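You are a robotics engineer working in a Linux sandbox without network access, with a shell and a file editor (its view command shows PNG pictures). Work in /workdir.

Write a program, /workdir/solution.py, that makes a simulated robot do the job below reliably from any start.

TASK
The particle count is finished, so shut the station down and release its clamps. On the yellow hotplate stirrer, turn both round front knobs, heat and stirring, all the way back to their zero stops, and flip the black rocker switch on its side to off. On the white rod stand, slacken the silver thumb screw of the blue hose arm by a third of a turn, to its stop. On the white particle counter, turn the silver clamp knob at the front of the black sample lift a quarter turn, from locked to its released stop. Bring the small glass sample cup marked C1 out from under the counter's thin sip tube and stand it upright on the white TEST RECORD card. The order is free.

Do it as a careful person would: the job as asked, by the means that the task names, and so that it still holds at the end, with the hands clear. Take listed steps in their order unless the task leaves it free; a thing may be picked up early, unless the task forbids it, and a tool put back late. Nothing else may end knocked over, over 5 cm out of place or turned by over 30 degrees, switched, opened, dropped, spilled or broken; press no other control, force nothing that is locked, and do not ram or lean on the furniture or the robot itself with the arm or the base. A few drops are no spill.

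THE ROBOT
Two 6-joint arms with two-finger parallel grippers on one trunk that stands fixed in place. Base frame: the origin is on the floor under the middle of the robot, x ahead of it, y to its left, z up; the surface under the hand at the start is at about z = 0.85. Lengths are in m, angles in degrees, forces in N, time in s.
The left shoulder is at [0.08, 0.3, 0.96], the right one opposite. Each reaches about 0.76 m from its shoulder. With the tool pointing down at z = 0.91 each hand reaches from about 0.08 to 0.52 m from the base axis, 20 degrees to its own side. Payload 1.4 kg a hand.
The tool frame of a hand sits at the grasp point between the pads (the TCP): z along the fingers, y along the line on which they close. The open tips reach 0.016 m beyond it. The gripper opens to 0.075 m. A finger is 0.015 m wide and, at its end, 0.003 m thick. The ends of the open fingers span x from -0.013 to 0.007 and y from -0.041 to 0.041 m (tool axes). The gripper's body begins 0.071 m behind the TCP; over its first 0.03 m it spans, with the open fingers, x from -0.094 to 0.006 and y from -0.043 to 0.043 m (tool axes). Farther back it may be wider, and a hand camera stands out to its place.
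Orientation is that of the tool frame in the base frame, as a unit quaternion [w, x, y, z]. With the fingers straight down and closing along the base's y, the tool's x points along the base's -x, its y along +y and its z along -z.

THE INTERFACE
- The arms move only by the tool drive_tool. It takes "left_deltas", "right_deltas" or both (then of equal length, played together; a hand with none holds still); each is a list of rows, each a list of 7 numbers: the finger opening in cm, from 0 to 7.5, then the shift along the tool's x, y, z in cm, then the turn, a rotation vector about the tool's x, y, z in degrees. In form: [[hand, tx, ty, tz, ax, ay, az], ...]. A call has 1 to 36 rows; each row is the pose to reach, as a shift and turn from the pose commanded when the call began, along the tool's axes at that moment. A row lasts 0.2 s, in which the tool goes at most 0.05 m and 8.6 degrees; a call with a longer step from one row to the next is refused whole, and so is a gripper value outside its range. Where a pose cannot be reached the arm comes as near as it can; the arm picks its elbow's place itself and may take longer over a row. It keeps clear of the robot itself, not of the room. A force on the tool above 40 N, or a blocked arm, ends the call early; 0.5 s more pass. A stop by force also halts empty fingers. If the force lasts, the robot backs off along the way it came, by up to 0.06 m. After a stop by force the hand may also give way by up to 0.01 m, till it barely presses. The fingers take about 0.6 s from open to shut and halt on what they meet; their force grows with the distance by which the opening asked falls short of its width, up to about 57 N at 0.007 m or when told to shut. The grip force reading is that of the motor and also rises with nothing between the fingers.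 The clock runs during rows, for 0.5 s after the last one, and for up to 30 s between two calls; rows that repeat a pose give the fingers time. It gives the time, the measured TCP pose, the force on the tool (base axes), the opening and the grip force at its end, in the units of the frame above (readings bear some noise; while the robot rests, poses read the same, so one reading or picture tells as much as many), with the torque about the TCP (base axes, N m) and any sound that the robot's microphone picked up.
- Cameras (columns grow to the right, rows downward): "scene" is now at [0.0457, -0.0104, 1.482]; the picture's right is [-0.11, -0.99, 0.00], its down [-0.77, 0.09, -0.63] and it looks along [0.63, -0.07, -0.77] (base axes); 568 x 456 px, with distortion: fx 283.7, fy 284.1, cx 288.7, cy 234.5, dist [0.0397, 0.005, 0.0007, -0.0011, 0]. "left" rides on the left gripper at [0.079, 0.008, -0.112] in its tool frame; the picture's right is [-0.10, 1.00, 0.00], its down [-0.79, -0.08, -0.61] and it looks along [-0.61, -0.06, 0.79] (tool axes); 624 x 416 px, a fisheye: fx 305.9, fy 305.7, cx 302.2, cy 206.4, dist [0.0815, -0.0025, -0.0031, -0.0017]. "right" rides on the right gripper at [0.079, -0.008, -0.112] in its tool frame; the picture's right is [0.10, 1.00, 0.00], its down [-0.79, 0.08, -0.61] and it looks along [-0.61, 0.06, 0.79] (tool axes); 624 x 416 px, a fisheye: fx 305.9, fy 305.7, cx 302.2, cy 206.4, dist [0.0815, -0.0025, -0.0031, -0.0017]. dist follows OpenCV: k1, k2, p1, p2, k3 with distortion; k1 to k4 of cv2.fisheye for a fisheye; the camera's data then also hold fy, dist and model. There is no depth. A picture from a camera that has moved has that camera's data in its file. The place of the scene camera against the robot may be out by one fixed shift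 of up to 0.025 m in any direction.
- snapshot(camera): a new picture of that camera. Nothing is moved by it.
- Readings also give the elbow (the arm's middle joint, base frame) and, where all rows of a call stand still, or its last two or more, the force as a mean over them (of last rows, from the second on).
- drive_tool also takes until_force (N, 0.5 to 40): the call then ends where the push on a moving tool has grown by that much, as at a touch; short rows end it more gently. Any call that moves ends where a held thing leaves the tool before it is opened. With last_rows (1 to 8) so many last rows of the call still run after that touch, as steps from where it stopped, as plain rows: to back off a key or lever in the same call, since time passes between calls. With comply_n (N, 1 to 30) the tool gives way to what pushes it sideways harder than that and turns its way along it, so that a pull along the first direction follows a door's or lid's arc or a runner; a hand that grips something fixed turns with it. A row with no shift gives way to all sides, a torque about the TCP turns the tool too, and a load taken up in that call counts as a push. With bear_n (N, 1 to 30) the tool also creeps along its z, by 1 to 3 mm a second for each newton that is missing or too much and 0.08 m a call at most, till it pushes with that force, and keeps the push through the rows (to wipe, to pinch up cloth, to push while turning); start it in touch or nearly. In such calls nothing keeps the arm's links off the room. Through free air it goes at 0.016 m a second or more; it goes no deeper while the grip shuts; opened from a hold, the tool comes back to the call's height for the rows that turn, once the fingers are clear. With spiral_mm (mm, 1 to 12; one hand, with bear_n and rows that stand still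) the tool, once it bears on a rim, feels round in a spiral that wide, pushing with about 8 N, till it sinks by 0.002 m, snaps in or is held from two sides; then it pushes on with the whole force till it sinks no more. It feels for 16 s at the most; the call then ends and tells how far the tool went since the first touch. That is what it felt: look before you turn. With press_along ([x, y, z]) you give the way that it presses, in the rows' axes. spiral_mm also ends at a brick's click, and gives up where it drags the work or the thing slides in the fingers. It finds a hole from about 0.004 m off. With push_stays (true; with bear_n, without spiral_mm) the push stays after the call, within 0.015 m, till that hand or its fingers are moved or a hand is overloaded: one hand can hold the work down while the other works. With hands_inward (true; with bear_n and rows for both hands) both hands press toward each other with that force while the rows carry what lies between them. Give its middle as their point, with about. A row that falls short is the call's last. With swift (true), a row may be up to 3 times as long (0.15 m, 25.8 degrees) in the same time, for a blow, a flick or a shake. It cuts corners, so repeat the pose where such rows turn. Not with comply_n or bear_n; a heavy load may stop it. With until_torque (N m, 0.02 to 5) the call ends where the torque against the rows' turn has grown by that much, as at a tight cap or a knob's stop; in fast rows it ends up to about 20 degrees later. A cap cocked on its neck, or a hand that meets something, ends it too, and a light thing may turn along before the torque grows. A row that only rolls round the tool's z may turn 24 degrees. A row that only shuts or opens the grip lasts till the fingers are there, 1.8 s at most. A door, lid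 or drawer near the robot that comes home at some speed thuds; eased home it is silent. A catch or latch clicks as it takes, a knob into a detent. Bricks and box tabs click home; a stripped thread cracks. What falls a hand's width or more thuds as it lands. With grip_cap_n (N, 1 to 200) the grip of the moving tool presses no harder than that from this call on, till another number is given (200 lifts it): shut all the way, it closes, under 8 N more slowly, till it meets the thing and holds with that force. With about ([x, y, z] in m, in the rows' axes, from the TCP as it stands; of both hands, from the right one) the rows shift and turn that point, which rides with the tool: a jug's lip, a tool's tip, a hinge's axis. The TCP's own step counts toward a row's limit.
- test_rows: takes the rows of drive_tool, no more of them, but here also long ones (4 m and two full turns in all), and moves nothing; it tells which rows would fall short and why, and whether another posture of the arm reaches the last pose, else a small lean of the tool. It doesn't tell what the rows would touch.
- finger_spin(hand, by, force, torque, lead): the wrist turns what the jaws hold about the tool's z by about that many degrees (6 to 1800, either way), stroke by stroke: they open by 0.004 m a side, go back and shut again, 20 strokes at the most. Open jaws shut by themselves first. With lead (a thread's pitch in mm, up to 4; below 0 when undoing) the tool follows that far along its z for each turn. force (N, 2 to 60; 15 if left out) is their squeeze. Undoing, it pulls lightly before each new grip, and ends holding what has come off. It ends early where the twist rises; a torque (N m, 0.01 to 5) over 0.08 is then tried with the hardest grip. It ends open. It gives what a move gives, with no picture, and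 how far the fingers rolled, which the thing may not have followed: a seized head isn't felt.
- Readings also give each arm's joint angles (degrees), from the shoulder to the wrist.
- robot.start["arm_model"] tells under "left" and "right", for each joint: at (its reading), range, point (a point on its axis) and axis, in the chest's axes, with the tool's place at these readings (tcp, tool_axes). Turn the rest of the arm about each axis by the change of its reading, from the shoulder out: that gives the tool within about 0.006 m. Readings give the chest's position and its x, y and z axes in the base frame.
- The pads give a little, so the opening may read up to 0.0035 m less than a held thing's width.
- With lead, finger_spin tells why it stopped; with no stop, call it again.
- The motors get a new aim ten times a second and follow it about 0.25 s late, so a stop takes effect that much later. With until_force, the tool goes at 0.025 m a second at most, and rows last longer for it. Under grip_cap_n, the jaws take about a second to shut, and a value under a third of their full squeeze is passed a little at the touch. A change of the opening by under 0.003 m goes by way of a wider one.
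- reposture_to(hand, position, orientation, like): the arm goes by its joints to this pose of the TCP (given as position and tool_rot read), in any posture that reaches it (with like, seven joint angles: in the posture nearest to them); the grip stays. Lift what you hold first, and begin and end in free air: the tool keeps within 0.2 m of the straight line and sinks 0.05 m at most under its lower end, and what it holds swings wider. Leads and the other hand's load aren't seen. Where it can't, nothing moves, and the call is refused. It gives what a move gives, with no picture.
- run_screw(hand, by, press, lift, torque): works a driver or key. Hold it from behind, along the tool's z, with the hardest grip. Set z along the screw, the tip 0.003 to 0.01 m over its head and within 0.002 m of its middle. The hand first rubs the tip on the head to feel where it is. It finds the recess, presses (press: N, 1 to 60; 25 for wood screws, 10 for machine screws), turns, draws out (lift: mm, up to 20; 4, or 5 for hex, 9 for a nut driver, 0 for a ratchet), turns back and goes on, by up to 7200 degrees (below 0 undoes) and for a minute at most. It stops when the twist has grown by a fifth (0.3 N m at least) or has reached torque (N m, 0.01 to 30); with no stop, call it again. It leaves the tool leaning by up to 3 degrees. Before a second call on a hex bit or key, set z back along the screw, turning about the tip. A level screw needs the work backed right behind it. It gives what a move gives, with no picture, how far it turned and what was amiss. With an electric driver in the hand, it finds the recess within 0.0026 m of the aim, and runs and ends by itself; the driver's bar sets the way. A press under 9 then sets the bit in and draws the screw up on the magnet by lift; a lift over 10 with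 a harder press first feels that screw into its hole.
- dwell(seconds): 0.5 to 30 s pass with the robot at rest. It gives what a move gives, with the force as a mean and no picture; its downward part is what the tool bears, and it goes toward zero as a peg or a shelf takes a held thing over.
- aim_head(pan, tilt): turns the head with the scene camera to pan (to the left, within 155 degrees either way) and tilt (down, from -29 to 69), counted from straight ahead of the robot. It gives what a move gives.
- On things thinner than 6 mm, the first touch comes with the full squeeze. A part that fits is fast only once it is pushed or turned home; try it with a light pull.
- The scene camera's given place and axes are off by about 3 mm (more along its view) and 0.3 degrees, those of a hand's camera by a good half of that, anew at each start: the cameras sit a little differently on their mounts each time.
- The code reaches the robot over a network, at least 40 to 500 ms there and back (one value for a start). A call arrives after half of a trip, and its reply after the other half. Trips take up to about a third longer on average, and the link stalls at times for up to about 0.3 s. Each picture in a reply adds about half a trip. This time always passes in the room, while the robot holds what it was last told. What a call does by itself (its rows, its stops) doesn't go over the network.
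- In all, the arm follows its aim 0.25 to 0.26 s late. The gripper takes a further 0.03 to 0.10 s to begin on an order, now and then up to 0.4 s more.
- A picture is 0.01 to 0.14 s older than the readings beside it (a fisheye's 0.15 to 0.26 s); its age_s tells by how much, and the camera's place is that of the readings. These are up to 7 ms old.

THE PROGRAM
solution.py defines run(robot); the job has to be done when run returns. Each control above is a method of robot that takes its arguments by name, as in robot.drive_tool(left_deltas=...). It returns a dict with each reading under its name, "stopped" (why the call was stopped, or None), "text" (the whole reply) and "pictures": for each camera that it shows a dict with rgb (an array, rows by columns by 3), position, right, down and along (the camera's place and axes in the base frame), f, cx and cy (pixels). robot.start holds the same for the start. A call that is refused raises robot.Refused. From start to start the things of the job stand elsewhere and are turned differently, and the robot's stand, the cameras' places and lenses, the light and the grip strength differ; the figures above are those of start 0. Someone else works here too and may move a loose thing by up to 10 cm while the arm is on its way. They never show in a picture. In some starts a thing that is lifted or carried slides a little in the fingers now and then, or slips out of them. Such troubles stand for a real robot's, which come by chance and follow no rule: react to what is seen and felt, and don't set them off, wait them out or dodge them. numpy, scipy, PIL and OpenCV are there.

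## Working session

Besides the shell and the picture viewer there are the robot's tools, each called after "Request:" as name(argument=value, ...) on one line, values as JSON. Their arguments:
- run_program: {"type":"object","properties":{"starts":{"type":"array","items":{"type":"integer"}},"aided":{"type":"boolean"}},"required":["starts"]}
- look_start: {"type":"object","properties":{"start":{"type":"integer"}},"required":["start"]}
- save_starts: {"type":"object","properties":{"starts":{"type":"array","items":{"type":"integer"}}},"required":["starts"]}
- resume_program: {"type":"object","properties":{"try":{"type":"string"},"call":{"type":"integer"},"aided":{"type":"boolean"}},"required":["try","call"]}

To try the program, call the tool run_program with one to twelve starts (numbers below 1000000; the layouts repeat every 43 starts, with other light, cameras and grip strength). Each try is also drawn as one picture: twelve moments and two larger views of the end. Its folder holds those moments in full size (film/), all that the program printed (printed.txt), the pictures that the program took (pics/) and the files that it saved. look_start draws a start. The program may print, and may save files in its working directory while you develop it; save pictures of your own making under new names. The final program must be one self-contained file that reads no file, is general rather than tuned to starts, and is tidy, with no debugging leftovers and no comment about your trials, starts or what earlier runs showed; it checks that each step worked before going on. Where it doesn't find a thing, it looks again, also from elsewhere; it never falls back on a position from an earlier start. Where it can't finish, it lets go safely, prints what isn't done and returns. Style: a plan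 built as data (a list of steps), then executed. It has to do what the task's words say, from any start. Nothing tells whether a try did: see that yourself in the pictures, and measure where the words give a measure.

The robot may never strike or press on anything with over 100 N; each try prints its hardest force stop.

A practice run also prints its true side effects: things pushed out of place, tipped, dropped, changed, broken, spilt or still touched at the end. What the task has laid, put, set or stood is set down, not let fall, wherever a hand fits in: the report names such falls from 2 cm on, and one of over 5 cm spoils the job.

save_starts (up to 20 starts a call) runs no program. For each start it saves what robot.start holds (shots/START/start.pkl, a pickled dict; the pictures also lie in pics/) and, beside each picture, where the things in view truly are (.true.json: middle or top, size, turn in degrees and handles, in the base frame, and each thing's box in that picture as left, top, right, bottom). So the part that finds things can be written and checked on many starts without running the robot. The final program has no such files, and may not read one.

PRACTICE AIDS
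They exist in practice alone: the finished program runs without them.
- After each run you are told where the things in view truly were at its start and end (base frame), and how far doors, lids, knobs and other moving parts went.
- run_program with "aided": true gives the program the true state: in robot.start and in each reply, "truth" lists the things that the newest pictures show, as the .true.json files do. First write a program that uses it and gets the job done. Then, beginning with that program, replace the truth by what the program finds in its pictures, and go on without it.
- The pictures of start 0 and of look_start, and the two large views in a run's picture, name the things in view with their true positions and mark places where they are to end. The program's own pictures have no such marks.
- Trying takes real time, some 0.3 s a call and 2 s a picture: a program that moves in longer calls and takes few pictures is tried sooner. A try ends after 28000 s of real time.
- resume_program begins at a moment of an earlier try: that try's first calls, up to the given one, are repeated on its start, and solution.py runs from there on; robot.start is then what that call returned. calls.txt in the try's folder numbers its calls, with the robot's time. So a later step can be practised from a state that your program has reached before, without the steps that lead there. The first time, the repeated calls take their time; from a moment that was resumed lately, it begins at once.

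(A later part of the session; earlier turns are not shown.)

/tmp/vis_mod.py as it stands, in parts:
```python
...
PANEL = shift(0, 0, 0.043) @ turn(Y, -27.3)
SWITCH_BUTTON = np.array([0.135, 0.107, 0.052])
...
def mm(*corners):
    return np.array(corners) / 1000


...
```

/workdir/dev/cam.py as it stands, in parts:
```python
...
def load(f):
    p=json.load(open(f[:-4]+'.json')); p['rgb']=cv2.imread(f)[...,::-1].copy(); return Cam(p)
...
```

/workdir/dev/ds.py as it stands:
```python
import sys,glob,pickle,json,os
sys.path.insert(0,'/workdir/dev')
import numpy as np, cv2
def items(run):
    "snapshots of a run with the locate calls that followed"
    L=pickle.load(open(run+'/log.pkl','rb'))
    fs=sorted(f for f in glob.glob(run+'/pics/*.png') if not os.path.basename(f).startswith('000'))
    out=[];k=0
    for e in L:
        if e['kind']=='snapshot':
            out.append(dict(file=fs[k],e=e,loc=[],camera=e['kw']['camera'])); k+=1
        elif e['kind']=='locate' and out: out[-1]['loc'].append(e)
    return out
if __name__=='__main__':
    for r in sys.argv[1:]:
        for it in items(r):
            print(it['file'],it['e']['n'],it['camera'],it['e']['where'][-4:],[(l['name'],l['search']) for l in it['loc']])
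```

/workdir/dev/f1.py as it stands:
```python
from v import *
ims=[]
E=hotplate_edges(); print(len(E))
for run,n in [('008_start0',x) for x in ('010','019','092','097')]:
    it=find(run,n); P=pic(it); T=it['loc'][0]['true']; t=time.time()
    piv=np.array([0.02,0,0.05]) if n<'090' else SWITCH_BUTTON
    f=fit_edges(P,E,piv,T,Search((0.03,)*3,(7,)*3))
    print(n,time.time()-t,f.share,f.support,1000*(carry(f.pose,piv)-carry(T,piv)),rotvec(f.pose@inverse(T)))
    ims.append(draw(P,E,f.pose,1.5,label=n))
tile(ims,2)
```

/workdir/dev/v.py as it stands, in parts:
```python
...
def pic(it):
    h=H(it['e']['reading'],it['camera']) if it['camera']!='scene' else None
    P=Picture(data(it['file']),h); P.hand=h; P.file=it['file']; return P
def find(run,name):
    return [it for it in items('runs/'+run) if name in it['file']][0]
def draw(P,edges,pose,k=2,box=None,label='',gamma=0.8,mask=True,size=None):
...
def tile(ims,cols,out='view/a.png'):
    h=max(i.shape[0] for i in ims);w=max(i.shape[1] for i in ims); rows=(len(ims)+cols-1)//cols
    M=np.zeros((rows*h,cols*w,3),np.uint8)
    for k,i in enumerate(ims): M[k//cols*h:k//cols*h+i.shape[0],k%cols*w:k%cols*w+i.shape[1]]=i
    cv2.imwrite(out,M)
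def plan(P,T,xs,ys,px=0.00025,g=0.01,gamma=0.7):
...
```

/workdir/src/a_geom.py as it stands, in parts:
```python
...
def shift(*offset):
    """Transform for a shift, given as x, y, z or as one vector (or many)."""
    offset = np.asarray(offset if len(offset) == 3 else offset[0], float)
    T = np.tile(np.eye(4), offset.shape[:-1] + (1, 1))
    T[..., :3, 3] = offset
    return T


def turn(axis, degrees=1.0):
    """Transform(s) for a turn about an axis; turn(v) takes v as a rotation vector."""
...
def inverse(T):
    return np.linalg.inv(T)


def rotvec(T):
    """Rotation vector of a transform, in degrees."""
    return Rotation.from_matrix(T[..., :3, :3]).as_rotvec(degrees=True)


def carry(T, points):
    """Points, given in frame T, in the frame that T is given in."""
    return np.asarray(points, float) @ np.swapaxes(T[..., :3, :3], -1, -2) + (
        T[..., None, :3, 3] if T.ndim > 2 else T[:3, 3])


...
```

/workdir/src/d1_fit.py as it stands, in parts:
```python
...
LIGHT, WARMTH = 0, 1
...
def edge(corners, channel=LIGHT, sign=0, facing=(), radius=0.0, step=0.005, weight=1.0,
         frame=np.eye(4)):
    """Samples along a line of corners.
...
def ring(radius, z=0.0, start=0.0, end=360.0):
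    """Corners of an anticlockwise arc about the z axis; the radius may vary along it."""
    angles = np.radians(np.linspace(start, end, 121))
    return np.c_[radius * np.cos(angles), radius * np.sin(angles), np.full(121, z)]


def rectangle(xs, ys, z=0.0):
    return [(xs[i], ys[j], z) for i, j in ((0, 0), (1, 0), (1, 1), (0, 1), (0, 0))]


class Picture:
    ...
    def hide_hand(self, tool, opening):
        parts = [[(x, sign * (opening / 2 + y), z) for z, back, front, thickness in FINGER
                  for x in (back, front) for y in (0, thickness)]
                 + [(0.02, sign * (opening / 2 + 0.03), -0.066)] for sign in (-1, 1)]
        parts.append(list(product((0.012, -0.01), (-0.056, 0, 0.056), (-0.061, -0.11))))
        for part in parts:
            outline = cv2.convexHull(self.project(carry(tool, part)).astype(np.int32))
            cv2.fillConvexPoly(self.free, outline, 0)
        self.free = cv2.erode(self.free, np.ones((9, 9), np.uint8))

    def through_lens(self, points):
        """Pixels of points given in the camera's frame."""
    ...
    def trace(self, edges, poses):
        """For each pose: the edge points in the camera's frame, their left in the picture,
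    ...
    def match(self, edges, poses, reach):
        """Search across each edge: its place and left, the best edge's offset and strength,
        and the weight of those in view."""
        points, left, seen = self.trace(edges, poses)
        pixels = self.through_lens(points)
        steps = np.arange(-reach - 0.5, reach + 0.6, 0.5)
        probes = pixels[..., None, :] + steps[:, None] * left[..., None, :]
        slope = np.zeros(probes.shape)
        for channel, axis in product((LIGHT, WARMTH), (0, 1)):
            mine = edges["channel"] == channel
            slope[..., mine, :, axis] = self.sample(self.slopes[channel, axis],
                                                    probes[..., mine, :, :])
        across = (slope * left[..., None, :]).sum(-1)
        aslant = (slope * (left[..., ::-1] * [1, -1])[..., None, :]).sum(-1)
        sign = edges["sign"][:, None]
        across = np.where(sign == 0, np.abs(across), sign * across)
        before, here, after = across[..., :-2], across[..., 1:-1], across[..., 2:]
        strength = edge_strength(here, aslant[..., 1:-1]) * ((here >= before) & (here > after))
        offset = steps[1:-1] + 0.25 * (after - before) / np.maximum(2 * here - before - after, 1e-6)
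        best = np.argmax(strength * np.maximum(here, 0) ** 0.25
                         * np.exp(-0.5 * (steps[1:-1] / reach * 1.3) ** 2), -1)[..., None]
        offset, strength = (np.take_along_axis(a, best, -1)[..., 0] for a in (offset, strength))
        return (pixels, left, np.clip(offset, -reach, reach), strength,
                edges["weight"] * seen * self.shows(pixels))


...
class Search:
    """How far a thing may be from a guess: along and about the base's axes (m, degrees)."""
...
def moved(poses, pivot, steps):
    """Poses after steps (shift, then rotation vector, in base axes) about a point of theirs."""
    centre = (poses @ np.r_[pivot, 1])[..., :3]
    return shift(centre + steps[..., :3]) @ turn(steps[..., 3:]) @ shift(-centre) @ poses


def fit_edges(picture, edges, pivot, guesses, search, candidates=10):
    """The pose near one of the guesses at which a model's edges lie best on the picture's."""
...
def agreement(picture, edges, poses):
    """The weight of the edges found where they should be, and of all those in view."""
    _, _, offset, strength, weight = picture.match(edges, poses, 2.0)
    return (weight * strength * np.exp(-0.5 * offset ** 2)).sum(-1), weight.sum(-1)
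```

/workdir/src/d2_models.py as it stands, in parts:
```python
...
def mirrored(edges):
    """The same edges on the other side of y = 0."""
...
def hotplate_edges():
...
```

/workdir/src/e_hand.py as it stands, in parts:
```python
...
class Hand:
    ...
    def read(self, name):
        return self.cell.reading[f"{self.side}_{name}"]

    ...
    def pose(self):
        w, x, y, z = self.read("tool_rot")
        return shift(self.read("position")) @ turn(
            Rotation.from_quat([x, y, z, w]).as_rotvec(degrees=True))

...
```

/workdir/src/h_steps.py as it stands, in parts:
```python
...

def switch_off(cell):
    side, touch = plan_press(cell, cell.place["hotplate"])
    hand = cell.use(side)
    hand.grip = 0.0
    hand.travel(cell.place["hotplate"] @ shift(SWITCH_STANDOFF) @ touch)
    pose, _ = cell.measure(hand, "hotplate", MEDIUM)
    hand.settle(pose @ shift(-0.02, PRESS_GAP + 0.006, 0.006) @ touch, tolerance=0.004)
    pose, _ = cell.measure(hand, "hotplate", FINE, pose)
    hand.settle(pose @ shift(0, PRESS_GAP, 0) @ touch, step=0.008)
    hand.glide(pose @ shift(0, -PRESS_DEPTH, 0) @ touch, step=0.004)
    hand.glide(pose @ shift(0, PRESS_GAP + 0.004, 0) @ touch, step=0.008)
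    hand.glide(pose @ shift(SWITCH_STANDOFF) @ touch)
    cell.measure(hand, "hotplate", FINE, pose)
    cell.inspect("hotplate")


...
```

View /workdir/view/a.png

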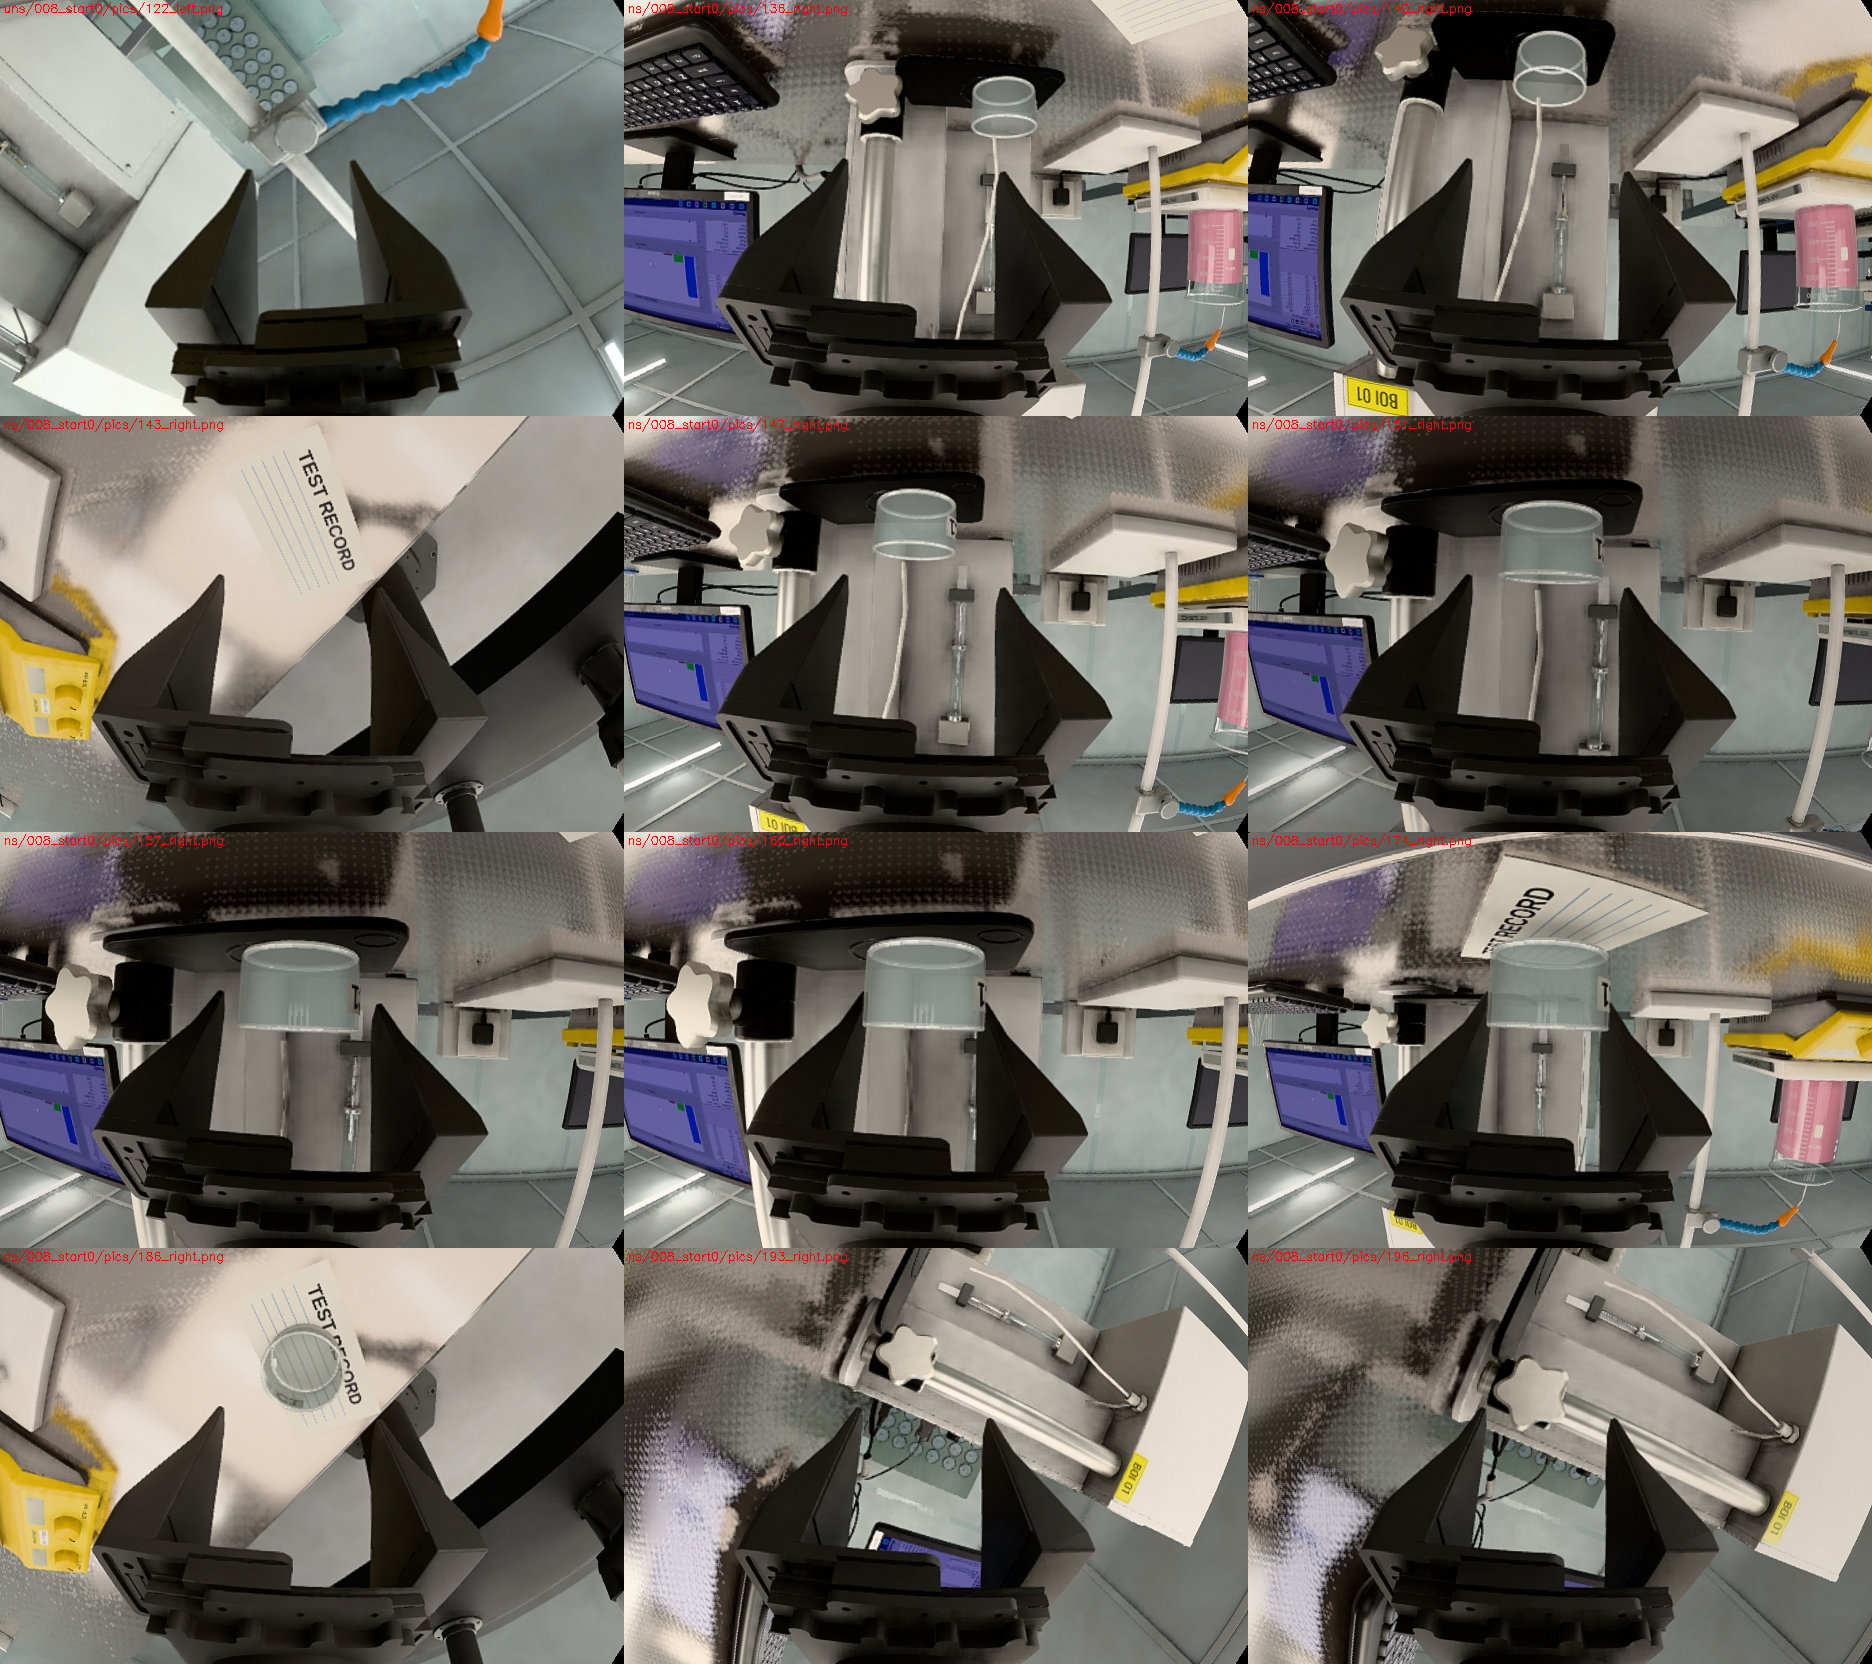

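```bash
cd /workdir && python - <<'E'
p='src/d1_fit.py'; s=open(p).read()
old=s[s.index("        slope = np.zeros(probes.shape)"):s.index("        across = (slope * left")]
new='''        channel = np.broadcast_to(edges["channel"][:, None], probes.shape[:-1])
        slope = np.stack([map_coordinates(slopes, [channel, probes[..., 1], probes[..., 0]], order=1)
                          for slopes in self.slopes.swapaxes(0, 1)], -1)
'''
open(p,'w').write(s.replace(old,new))
E
python dev/f1.py
```

```text
261
010 3.7936394214630127 0.49855310120027546 63.31624385243499 [-10.0533   0.1011  -2.9988] [-2.1822  3.7408  2.0903]
019 1.8141977787017822 0.4769813751732879 35.773603137996595 [-2.3925  8.5922 -8.1491] [-2.4445  2.7041  1.713 ]
092 2.1462466716766357 0.39606698984961947 53.86511061954825 [-2.0084 -1.6129 -1.4517] [-3.5528  3.2368 -0.9168]
097 0.8306691646575928 0.4464387148276862 30.357832608282664 [-0.3762 -1.2186 -0.5316] [-0.1063  3.3079 -0.5412]
```

View /workdir/view/a.png

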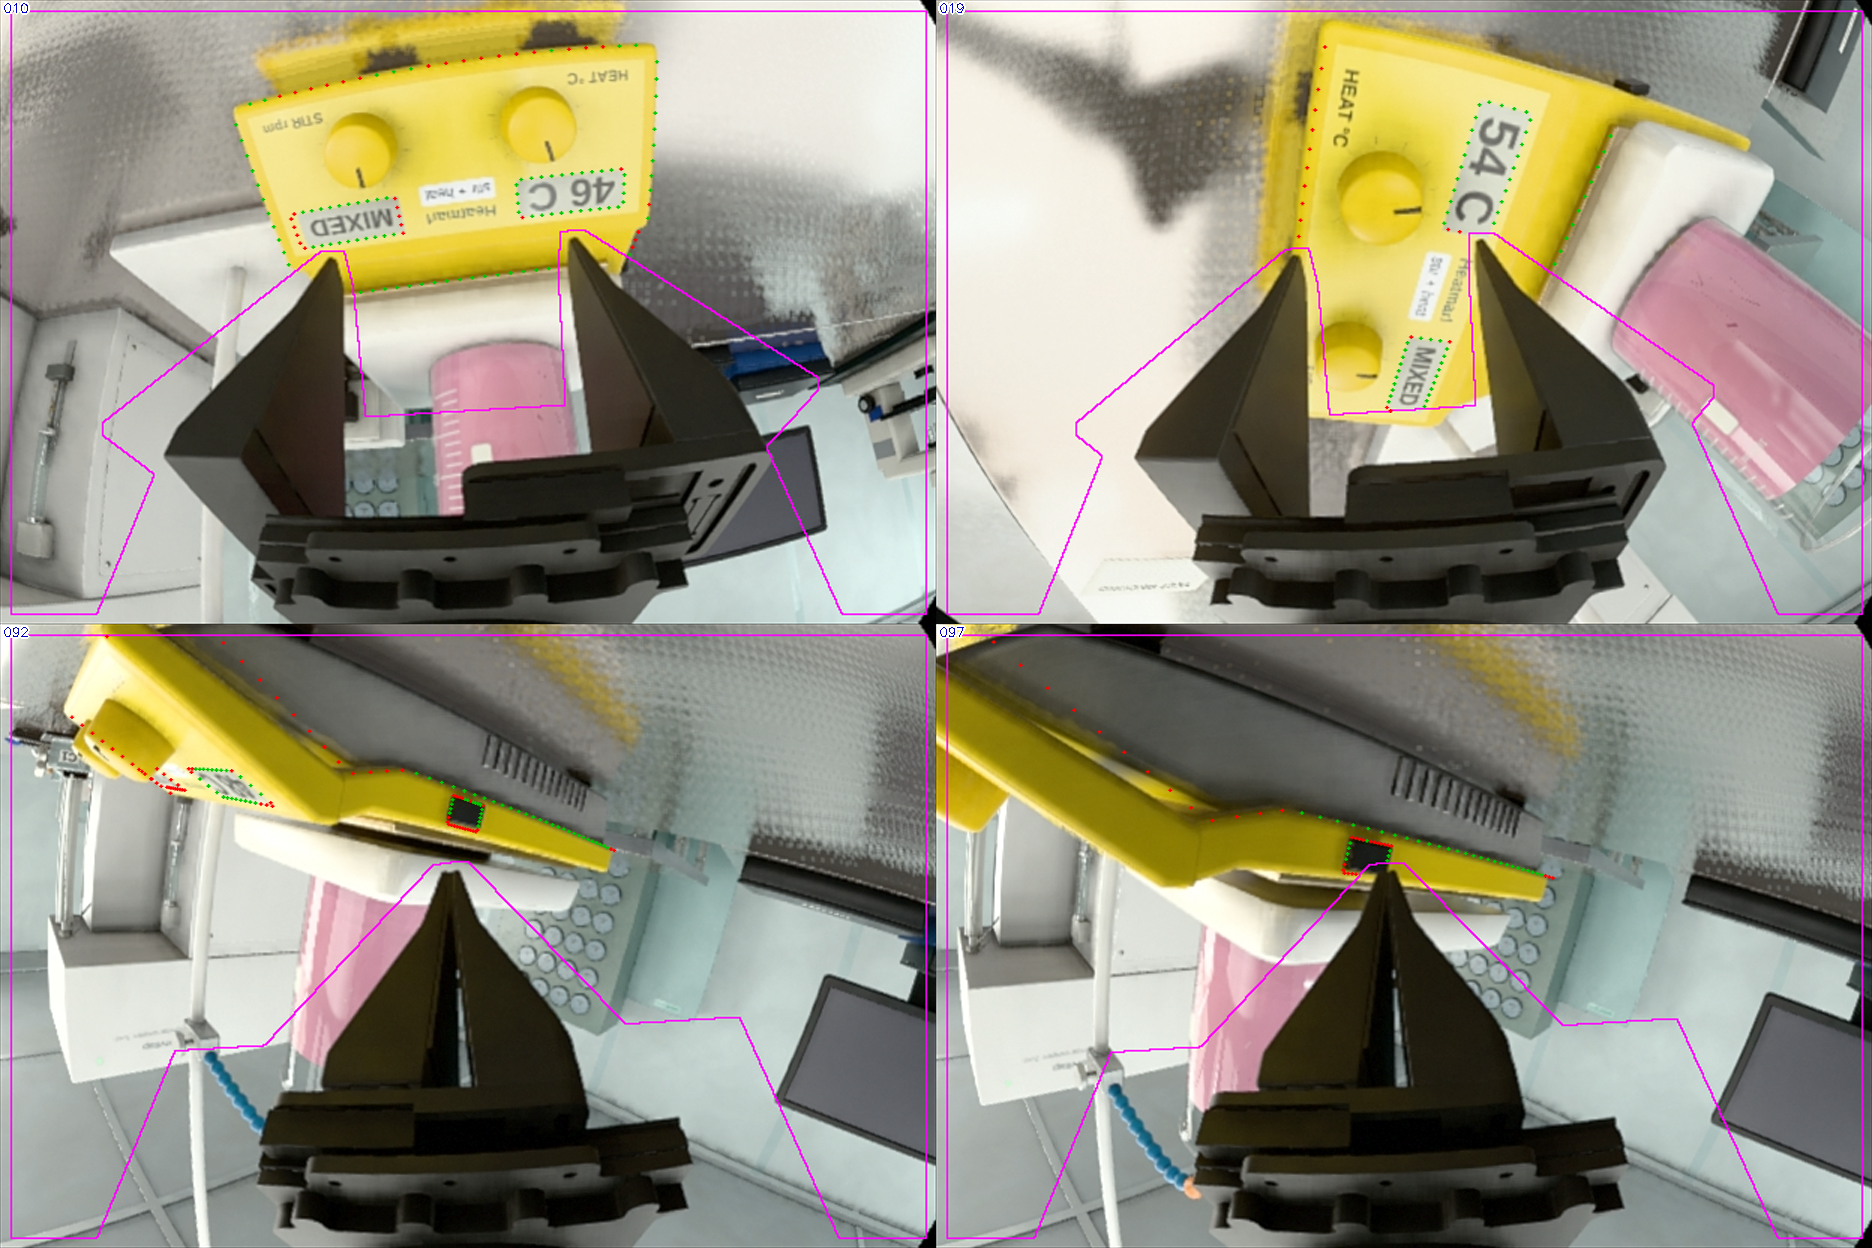

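```bash
cd /workdir && cat > dev/f2.py <<'E'
from v import *
ims=[]
E=hotplate_edges()
for run,n in [('008_start0','010'),('008_start0','088'),('008_start0','109'),('009_start10','01')]:
    it=find(run,'pics/'+n); P=pic(it); T=it['loc'][0]['true']
    f=fit_edges(P,E,np.array([0.02,0,0.05]),T,Search((0.03,)*3,(7,)*3))
    ims.append(plan(P,f.pose@PANEL@turn(Z,-90),(-0.11,0.11),(-0.045,0.08),gamma=1.3))
tile(ims,2)
E
python dev/f2.py
```

```text
(no output)
```

View /workdir/view/a.png

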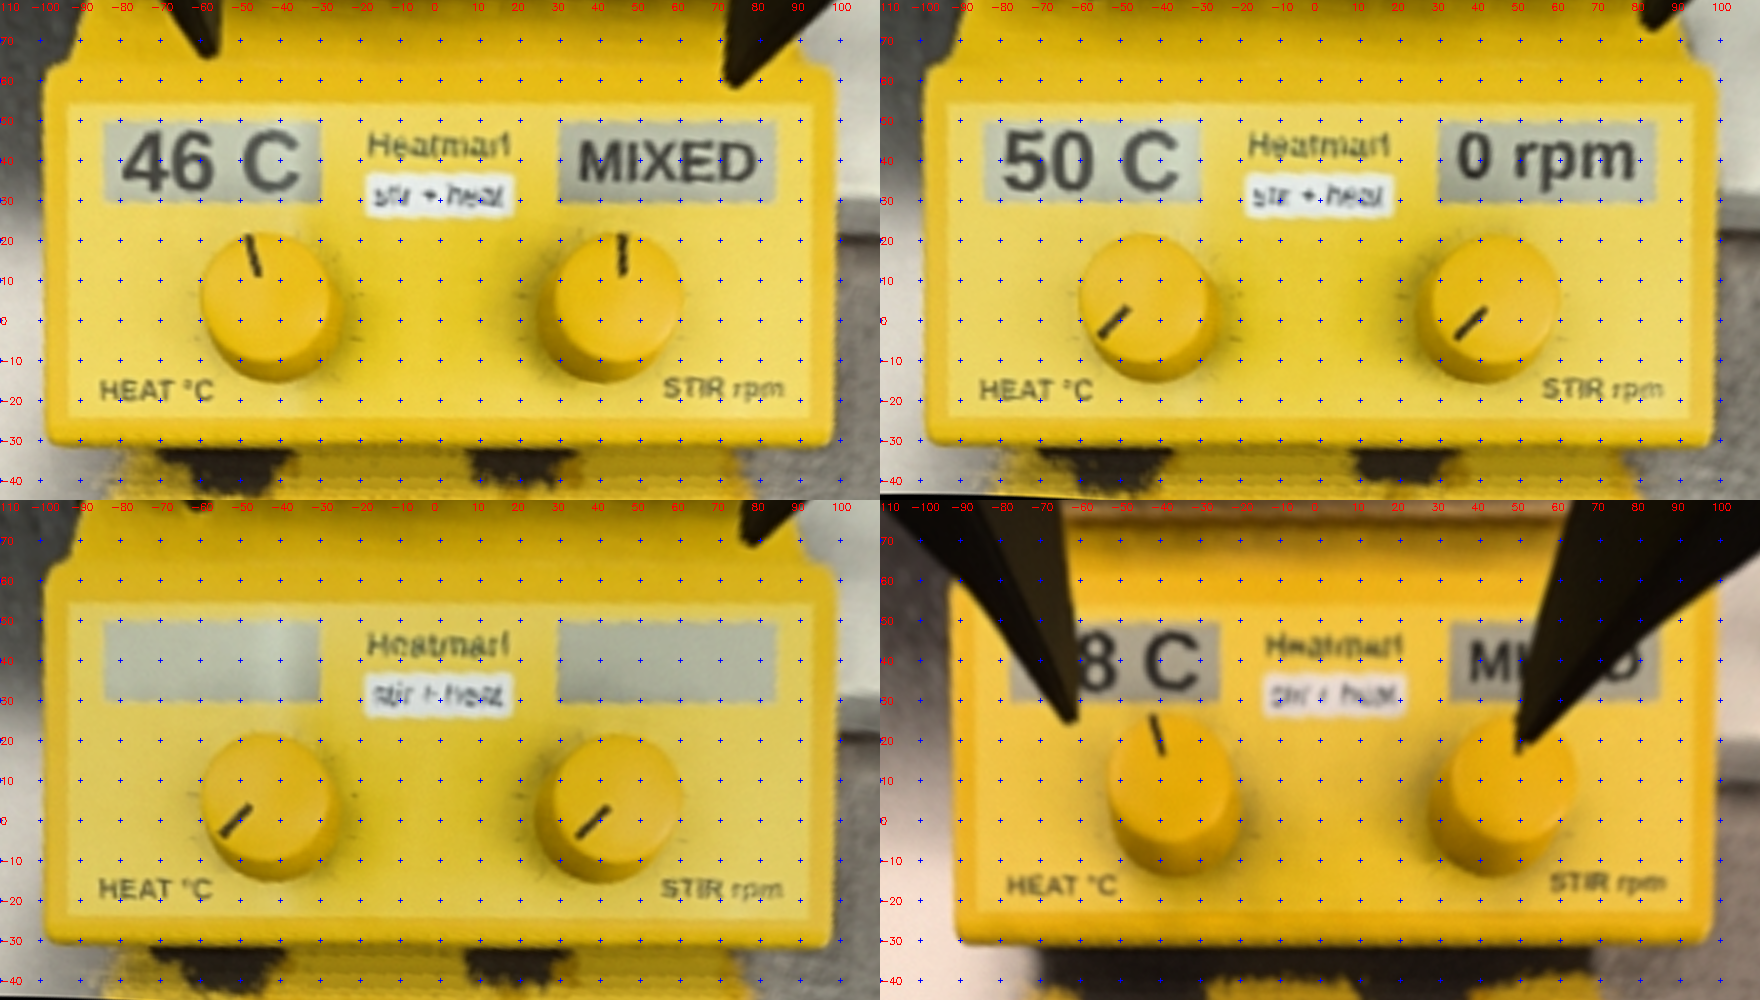

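```bash
cd /workdir && python - <<'E'
p='src/d1_fit.py'; s=open(p).read()
s=s.replace('''[(0.02, sign * (opening / 2 + 0.03), -0.066)]''','''[(0.014, sign * (opening / 2 + 0.024), -0.068)]''')
s=s.replace("product((0.012, -0.01), (-0.056, 0, 0.056), (-0.061, -0.11))","product((0.01, -0.01), (-0.048, 0, 0.048), (-0.066, -0.11))")
open(p,'w').write(s)
E
cat > dev/pba.py <<'E'
from v import *
RUNS=['008_start0','009_start1','009_start10','009_start29','009_start34']
def views(name,sel=lambda it,l:True,runs=RUNS):
    out=[]
    for r in runs:
        for it in items('runs/'+r):
            for l in it['loc']:
                if l['name']==name and it['camera']!='scene' and sel(it,l): out.append((it,l))
    return out
def pba(fn,p,sig,V,rounds=6,reach=(4,3,3,2,2,2)):
    "V: list of dict(P,pose,pivot,true[,extra]); fn(p,view)"
    names=[k for k in p if sig.get(k,2)>0]; p=dict(p); p0=dict(p); m=len(names)
    sp=np.r_[[0.001]*3,[1.0]*3]; nud=np.diag(sp*0.05)
    for r in range(rounds):
        Hs=np.diag([1/sig.get(k,2)**2 for k in names]); gs=-Hs@np.array([p[k]-p0[k] for k in names]); keep=[]; tot=0; wt=0
        for v in V:
            P=v['P']; E=fn(p,v); R=reach[min(r,len(reach)-1)]
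            px,left,off,st,w=P.match(E,v['pose'],R)
            Jp=((P.through_lens(P.trace(E,moved(v['pose'][None],v['pivot'],nud))[0])-px)*left).sum(-1)/0.05
            Jm=[]
            for k in names:
                E2=fn({**p,k:p[k]+0.002},v)
                Jm.append(((P.through_lens(P.trace(E2,v['pose'])[0])-px)*left).sum(-1)/0.002 if len(E2)==len(E) else 0*off)
            Jm=np.clip(np.array(Jm),-30,30)
            t=w*st/(1+(off/(0.4*R))**2)**2*0.5
            d=np.r_[1000*(carry(v['pose'],v['pivot'])-carry(v['true'],v['pivot'])),rotvec(v['pose']@inverse(v['true']))]
            pr=np.diag(1/np.r_[[10.]*3,[4.]*3]**2)
            A=(Jp*t)@Jp.T+pr; B=(Jp*t)@Jm.T; a=(Jp*t)@off-pr@d
            Ai=np.linalg.inv(A); Hs+=(Jm*t)@Jm.T-B.T@Ai@B; gs+=(Jm*t)@off-B.T@Ai@a; keep.append((Ai,B,a))
            s,ww=agreement(P,E,v['pose']); v['share']=s/max(ww,1); tot+=s; wt+=ww
        dm=np.linalg.solve(Hs,gs)
        for k,x in zip(names,dm): p[k]+=x
        for v,(Ai,B,a) in zip(V,keep): v['pose']=moved(v['pose'],v['pivot'],Ai@(a-B@dm)*sp)
        print(r,'share %.3f'%(tot/wt),flush=True)
    sd=np.sqrt(np.diag(np.linalg.inv(Hs)))
    print(', '.join('%s=%.1f(%.1f)'%(k,p[k],s) for k,s in zip(names,sd)))
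    return p
def dev(v): return np.r_[1000*(carry(v['pose'],v['pivot'])-carry(v['true'],v['pivot'])),rotvec(v['pose']@inverse(v['true']))].round(1)
E
cat > dev/f3.py <<'E'
from pba import *
def fn(p,v=None):
    g=types.SimpleNamespace(**p)
    slope = PANEL[:3, 2]
    yellow = dict(channel=WARMTH, sign=1, step=0.008)
    marks = dict(channel=WARMTH, sign=-1, facing=[Z], frame=PANEL)
    knob=PANEL@shift(0,0.042,0)
    side = np.r_[
        edge(mm((62, g.sy, g.sz), (-28, g.sy, g.sz)), facing=[Z, -Y], radius=g.r/1000,frame=PANEL, **yellow),
        edge(mm((325, g.ky, g.kz), (g.k1x, g.ky, g.kz), (g.k2x, g.ky, g.k2z), (-15, g.ky, g.k3z)), facing=[Y], **yellow),
        edge(mm((104, g.ty, g.tz), (72, g.ty, g.tz)), facing=[Z, -Y], radius=g.r/1000, **yellow),
        edge(rectangle((g.d0/1000, g.d1/1000), (g.dy0/1000, g.dy1/1000),g.dz/1000), **marks),
        edge(ring(g.kr/1000,g.kh/1000),facing=[Z],frame=knob,weight=0.6),
        edge(ring(g.kb/1000,0.001,110,250),sign=-1,facing=[Z],frame=knob,weight=0.6)]
    switch = shift(g.wx/1000, g.wy/1000, g.wz/1000) @ turn(X, -90)
    return np.r_[
        side, mirrored(side),
        edge(mm((g.fx, 95, g.fz), (g.fx, -95, g.fz)), facing=[Z], radius=g.r/1000,frame=PANEL,**yellow),
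        edge(mm((g.px, -85, g.pz), (g.px, 85, g.pz)), facing=[Z], **yellow),
        edge(rectangle((g.l0/1000, g.l1/1000), (-g.ly/1000, g.ly/1000)), **marks),
        edge(rectangle((-g.wa/1000, g.wa/1000), (-g.wb/1000, g.wb/1000)), WARMTH, -1, [Z], step=0.002, frame=switch)]
p=dict(sy=95,sz=-4,r=4,ky=101,kz=41.4,k1x=89,k2x=62.7,k2z=49,k3z=12,ty=97,tz=62,d0=29.5,d1=50,dy0=29.5,dy1=84.5,dz=0,kr=16,kh=18,kb=17.2,wx=127,wy=105,wz=52,fx=-27,fz=-4,px=104.5,pz=65,l0=26,l1=37,ly=18.5,wa=11,wb=6.5)
V=[]
L=views('hotplate'); print(len(L))
for i,(it,l) in enumerate(L):
    sw='switch_off' in it['e']['where'][-3]
    if not sw and i%2: continue
    P=pic(it); piv=SWITCH_BUTTON if sw else np.array([0.02,0,0.05])
    f=fit_edges(P,fn(p),piv,l['true'],Search((0.02,)*3,(7,)*3)); del P.nearby_edges
    V.append(dict(P=P,pose=f.pose,pivot=piv,true=l['true'],sw=sw))
p=pba(fn,p,dict(dz=0,r=1,k3z=5),V,8,(6,5,4,3,3,2,2))
for v in V: print(v['P'].file[5:],v['sw'],'%.2f'%v['share'],dev(v))
pickle.dump((p,[(v['P'].file,v['pose']) for v in V]),open('dev/hp.pkl','wb'))
S=[v for v in V if v['sw']][1::3][:4]+[v for v in V if not v['sw']][3::5][:5]
tile([draw(v['P'],fn(p),v['pose'],1.0,label=v['P'].file) for v in S],3)
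E
time python dev/f3.py
```

```text
57
0 share 0.388
1 share 0.437
2 share 0.457
3 share 0.464
4 share 0.467
5 share 0.469
6 share 0.470
7 share 0.470
sy=97.8(0.7), sz=-3.8(0.8), r=4.7(0.7), ky=100.5(0.7), kz=41.1(0.3), k1x=88.3(1.5), k2x=62.8(1.1), k2z=47.9(0.5), k3z=14.0(1.0), ty=97.7(1.0), tz=58.9(1.1), d0=28.8(0.2), d1=49.8(0.3), dy0=30.1(0.1), dy1=86.3(0.3), kr=15.3(0.1), kh=16.7(0.2), kb=17.5(0.2), wx=127.7(1.3), wy=105.2(0.8), wz=51.6(0.3), fx=-28.1(0.7), fz=-6.3(0.6), px=104.9(1.2), pz=64.3(0.6), l0=24.9(0.2), l1=36.7(0.2), ly=19.3(0.2), wa=10.8(0.4), wb=5.3(0.1)
008_start0/pics/010_left.png False 0.59 [-5.6  0.3 -6.6 -2.1  2.9  2.1]
008_start0/pics/019_left.png False 0.54 [-1.2  6.8 -8.9 -2.2  2.4  2. ]
008_start0/pics/052_left.png False 0.59 [-5.8 -0.  -6.7 -2.   2.9  2. ]
008_start0/pics/060_left.png False 0.56 [ -3.8   9.2 -10.7  -1.8   2.6   2.1]
008_start0/pics/092_left.png True 0.48 [-2.4 -2.  -1.3 -3.7  3.1 -0.4]
008_start0/pics/097_left.png True 0.58 [-0.8 -1.6 -0.4 -0.9  3.2 -0.1]
008_start0/pics/106_left.png True 0.34 [-0.4 -1.4 -0.6 -3.7  3.1 -0.4]
009_start1/pics/010_right.png False 0.61 [-0.9  9.8 -9.5  1.7  2.9 -0.2]
009_start1/pics/017_right.png False 0.58 [  3.6   4.5 -11.6   1.4   2.1  -0.4]
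009_start1/pics/046_right.png False 0.58 [  3.6  10.4 -10.8   2.5   2.2  -0.2]
009_start1/pics/073_right.png False 0.61 [-1.8  7.3 -9.5  1.6  2.9 -0.6]
009_start1/pics/077_right.png True 0.42 [  6.9  -1.1 -14.    0.6   2.3   0. ]
009_start1/pics/084_right.png True 0.37 [ 10.8   2.2 -11.4   0.4   2.2   1.8]
009_start10/pics/014_left.png False 0.44 [ 7.8 -1.9 21.9 -0.9 -4.9  1.2]
009_start10/pics/046_left.png False 0.48 [  6.5 -10.5  22.   -1.3  -4.8   1.6]
009_start10/pics/054_left.png False 0.41 [ 6.5 -6.5 21.3 -0.8 -4.   1.3]
009_start10/pics/092_left.png False 0.60 [12.  -8.8 21.1 -1.5 -5.3  1.7]
009_start10/pics/095_left.png True 0.06 [-2.2 -3.3  9.1  0.2  1.6  1.5]
009_start10/pics/101_left.png True 0.00 [ 0.5  0.7 -0.7  0.  -0.3 -0.1]
009_start10/pics/112_left.png True 0.09 [-5.7 -4.5 12.  -0.6  2.2 -0. ]
009_start10/pics/116_left.png False 0.61 [  9.5 -10.6  20.3  -1.3  -5.5   1.6]
009_start29/pics/016_left.png False 0.52 [ 1.9 -2.1 -0.8  0.5  0.4 -1.2]
009_start29/pics/043_left.png False 0.55 [ 4.9 -4.2 -2.5 -0.1  0.2 -1.8]
009_start29/pics/051_left.png False 0.52 [ 5.1 -5.9 -3.6 -0.2  0.3 -2. ]
009_start29/pics/084_left.png False 0.53 [ 4.9 -3.7 -2.7 -0.1  0.2 -1.8]
009_start29/pics/088_left.png True 0.40 [ 1.9 -3.7  6.1  1.4 -2.  -1.4]
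009_start29/pics/091_left.png True 0.52 [-2.4 -0.7  5.5  0.8 -1.9 -0.2]
009_start29/pics/100_left.png True 0.32 [ 1.8 -2.1  7.4  1.4 -2.1 -1.4]
009_start29/pics/103_left.png False 0.55 [ 4.8 -3.7 -1.8 -0.1  0.2 -1.7]
009_start34/pics/015_left.png False 0.40 [ 0.3 -7.3  9.3  1.9 -1.8 -2.6]
009_start34/pics/049_left.png False 0.55 [ 3.8  0.3  7.2  2.5 -0.5 -2. ]
009_start34/pics/059_right.png False 0.39 [ 8.1 -5.1  6.9  3.2 -2.1 -3.1]
009_start34/pics/087_right.png False 0.53 [ 2.7 -1.6  3.3  3.4 -0.3 -2.3]
009_start34/pics/092_left.png True 0.36 [ 3.3 -2.5  3.8  3.  -2.9  1.6]
009_start34/pics/096_left.png True 0.29 [-3.1  1.4  3.4  2.3 -3.6 -0.4]
009_start34/pics/103_left.png True 0.31 [ 3.8  1.7  5.   3.  -2.9 -0.2]
009_start34/pics/107_left.png False 0.55 [ 2.2 -2.9  6.4  2.5 -0.5 -2.3]
real	1m39.844s
user	0m53.311s
sys	0m42.963s
```

View /workdir/view/a.png

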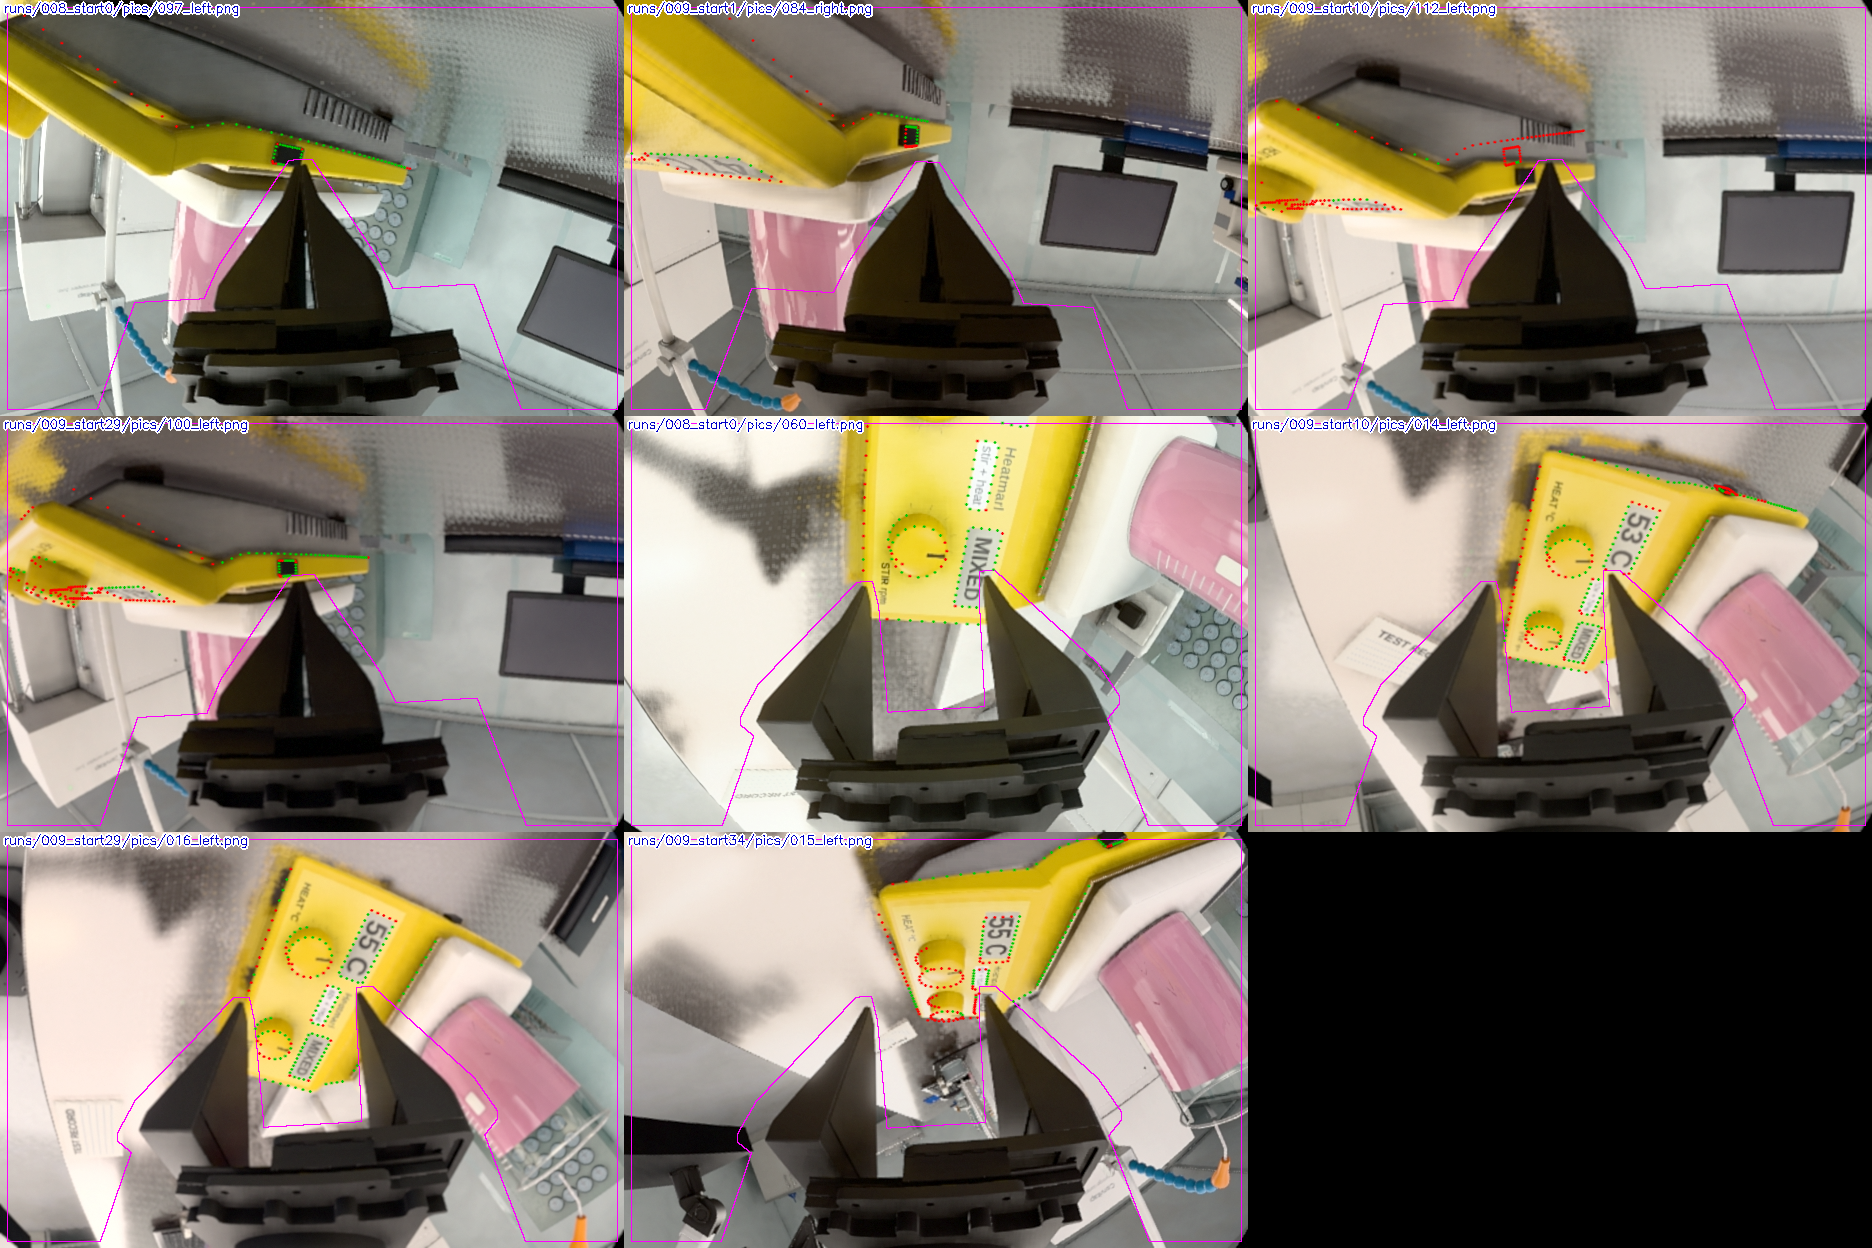

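```bash
cd /workdir && sed -n '1,/^p=dict/p' dev/f3.py > dev/m_hp.py && cat > dev/f4.py <<'E'
from m_hp import *
p,L=pickle.load(open('dev/hp.pkl','rb')); L=dict(L)
def get(run,n):
    it=find(run,'pics/'+n); return pic(it),L[it['file']]
ims=[]
P,T=get('009_start34','015'); ims.append(draw(P,fn(p),T,4,(230,0,450,200)))
P,T=get('009_start29','016'); ims.append(draw(P,fn(p),T,4,(230,10,450,210)))
for r,n in (('008_start0','092'),('009_start29','088')):
    P,T=get(r,n); ims.append(plan(P,T@shift(0,0.1005,0)@turn(X,90),(-0.04,0.18),(-0.005,0.085)))
tile(ims,2)
E
python dev/f4.py
```

```text
(no output)
```

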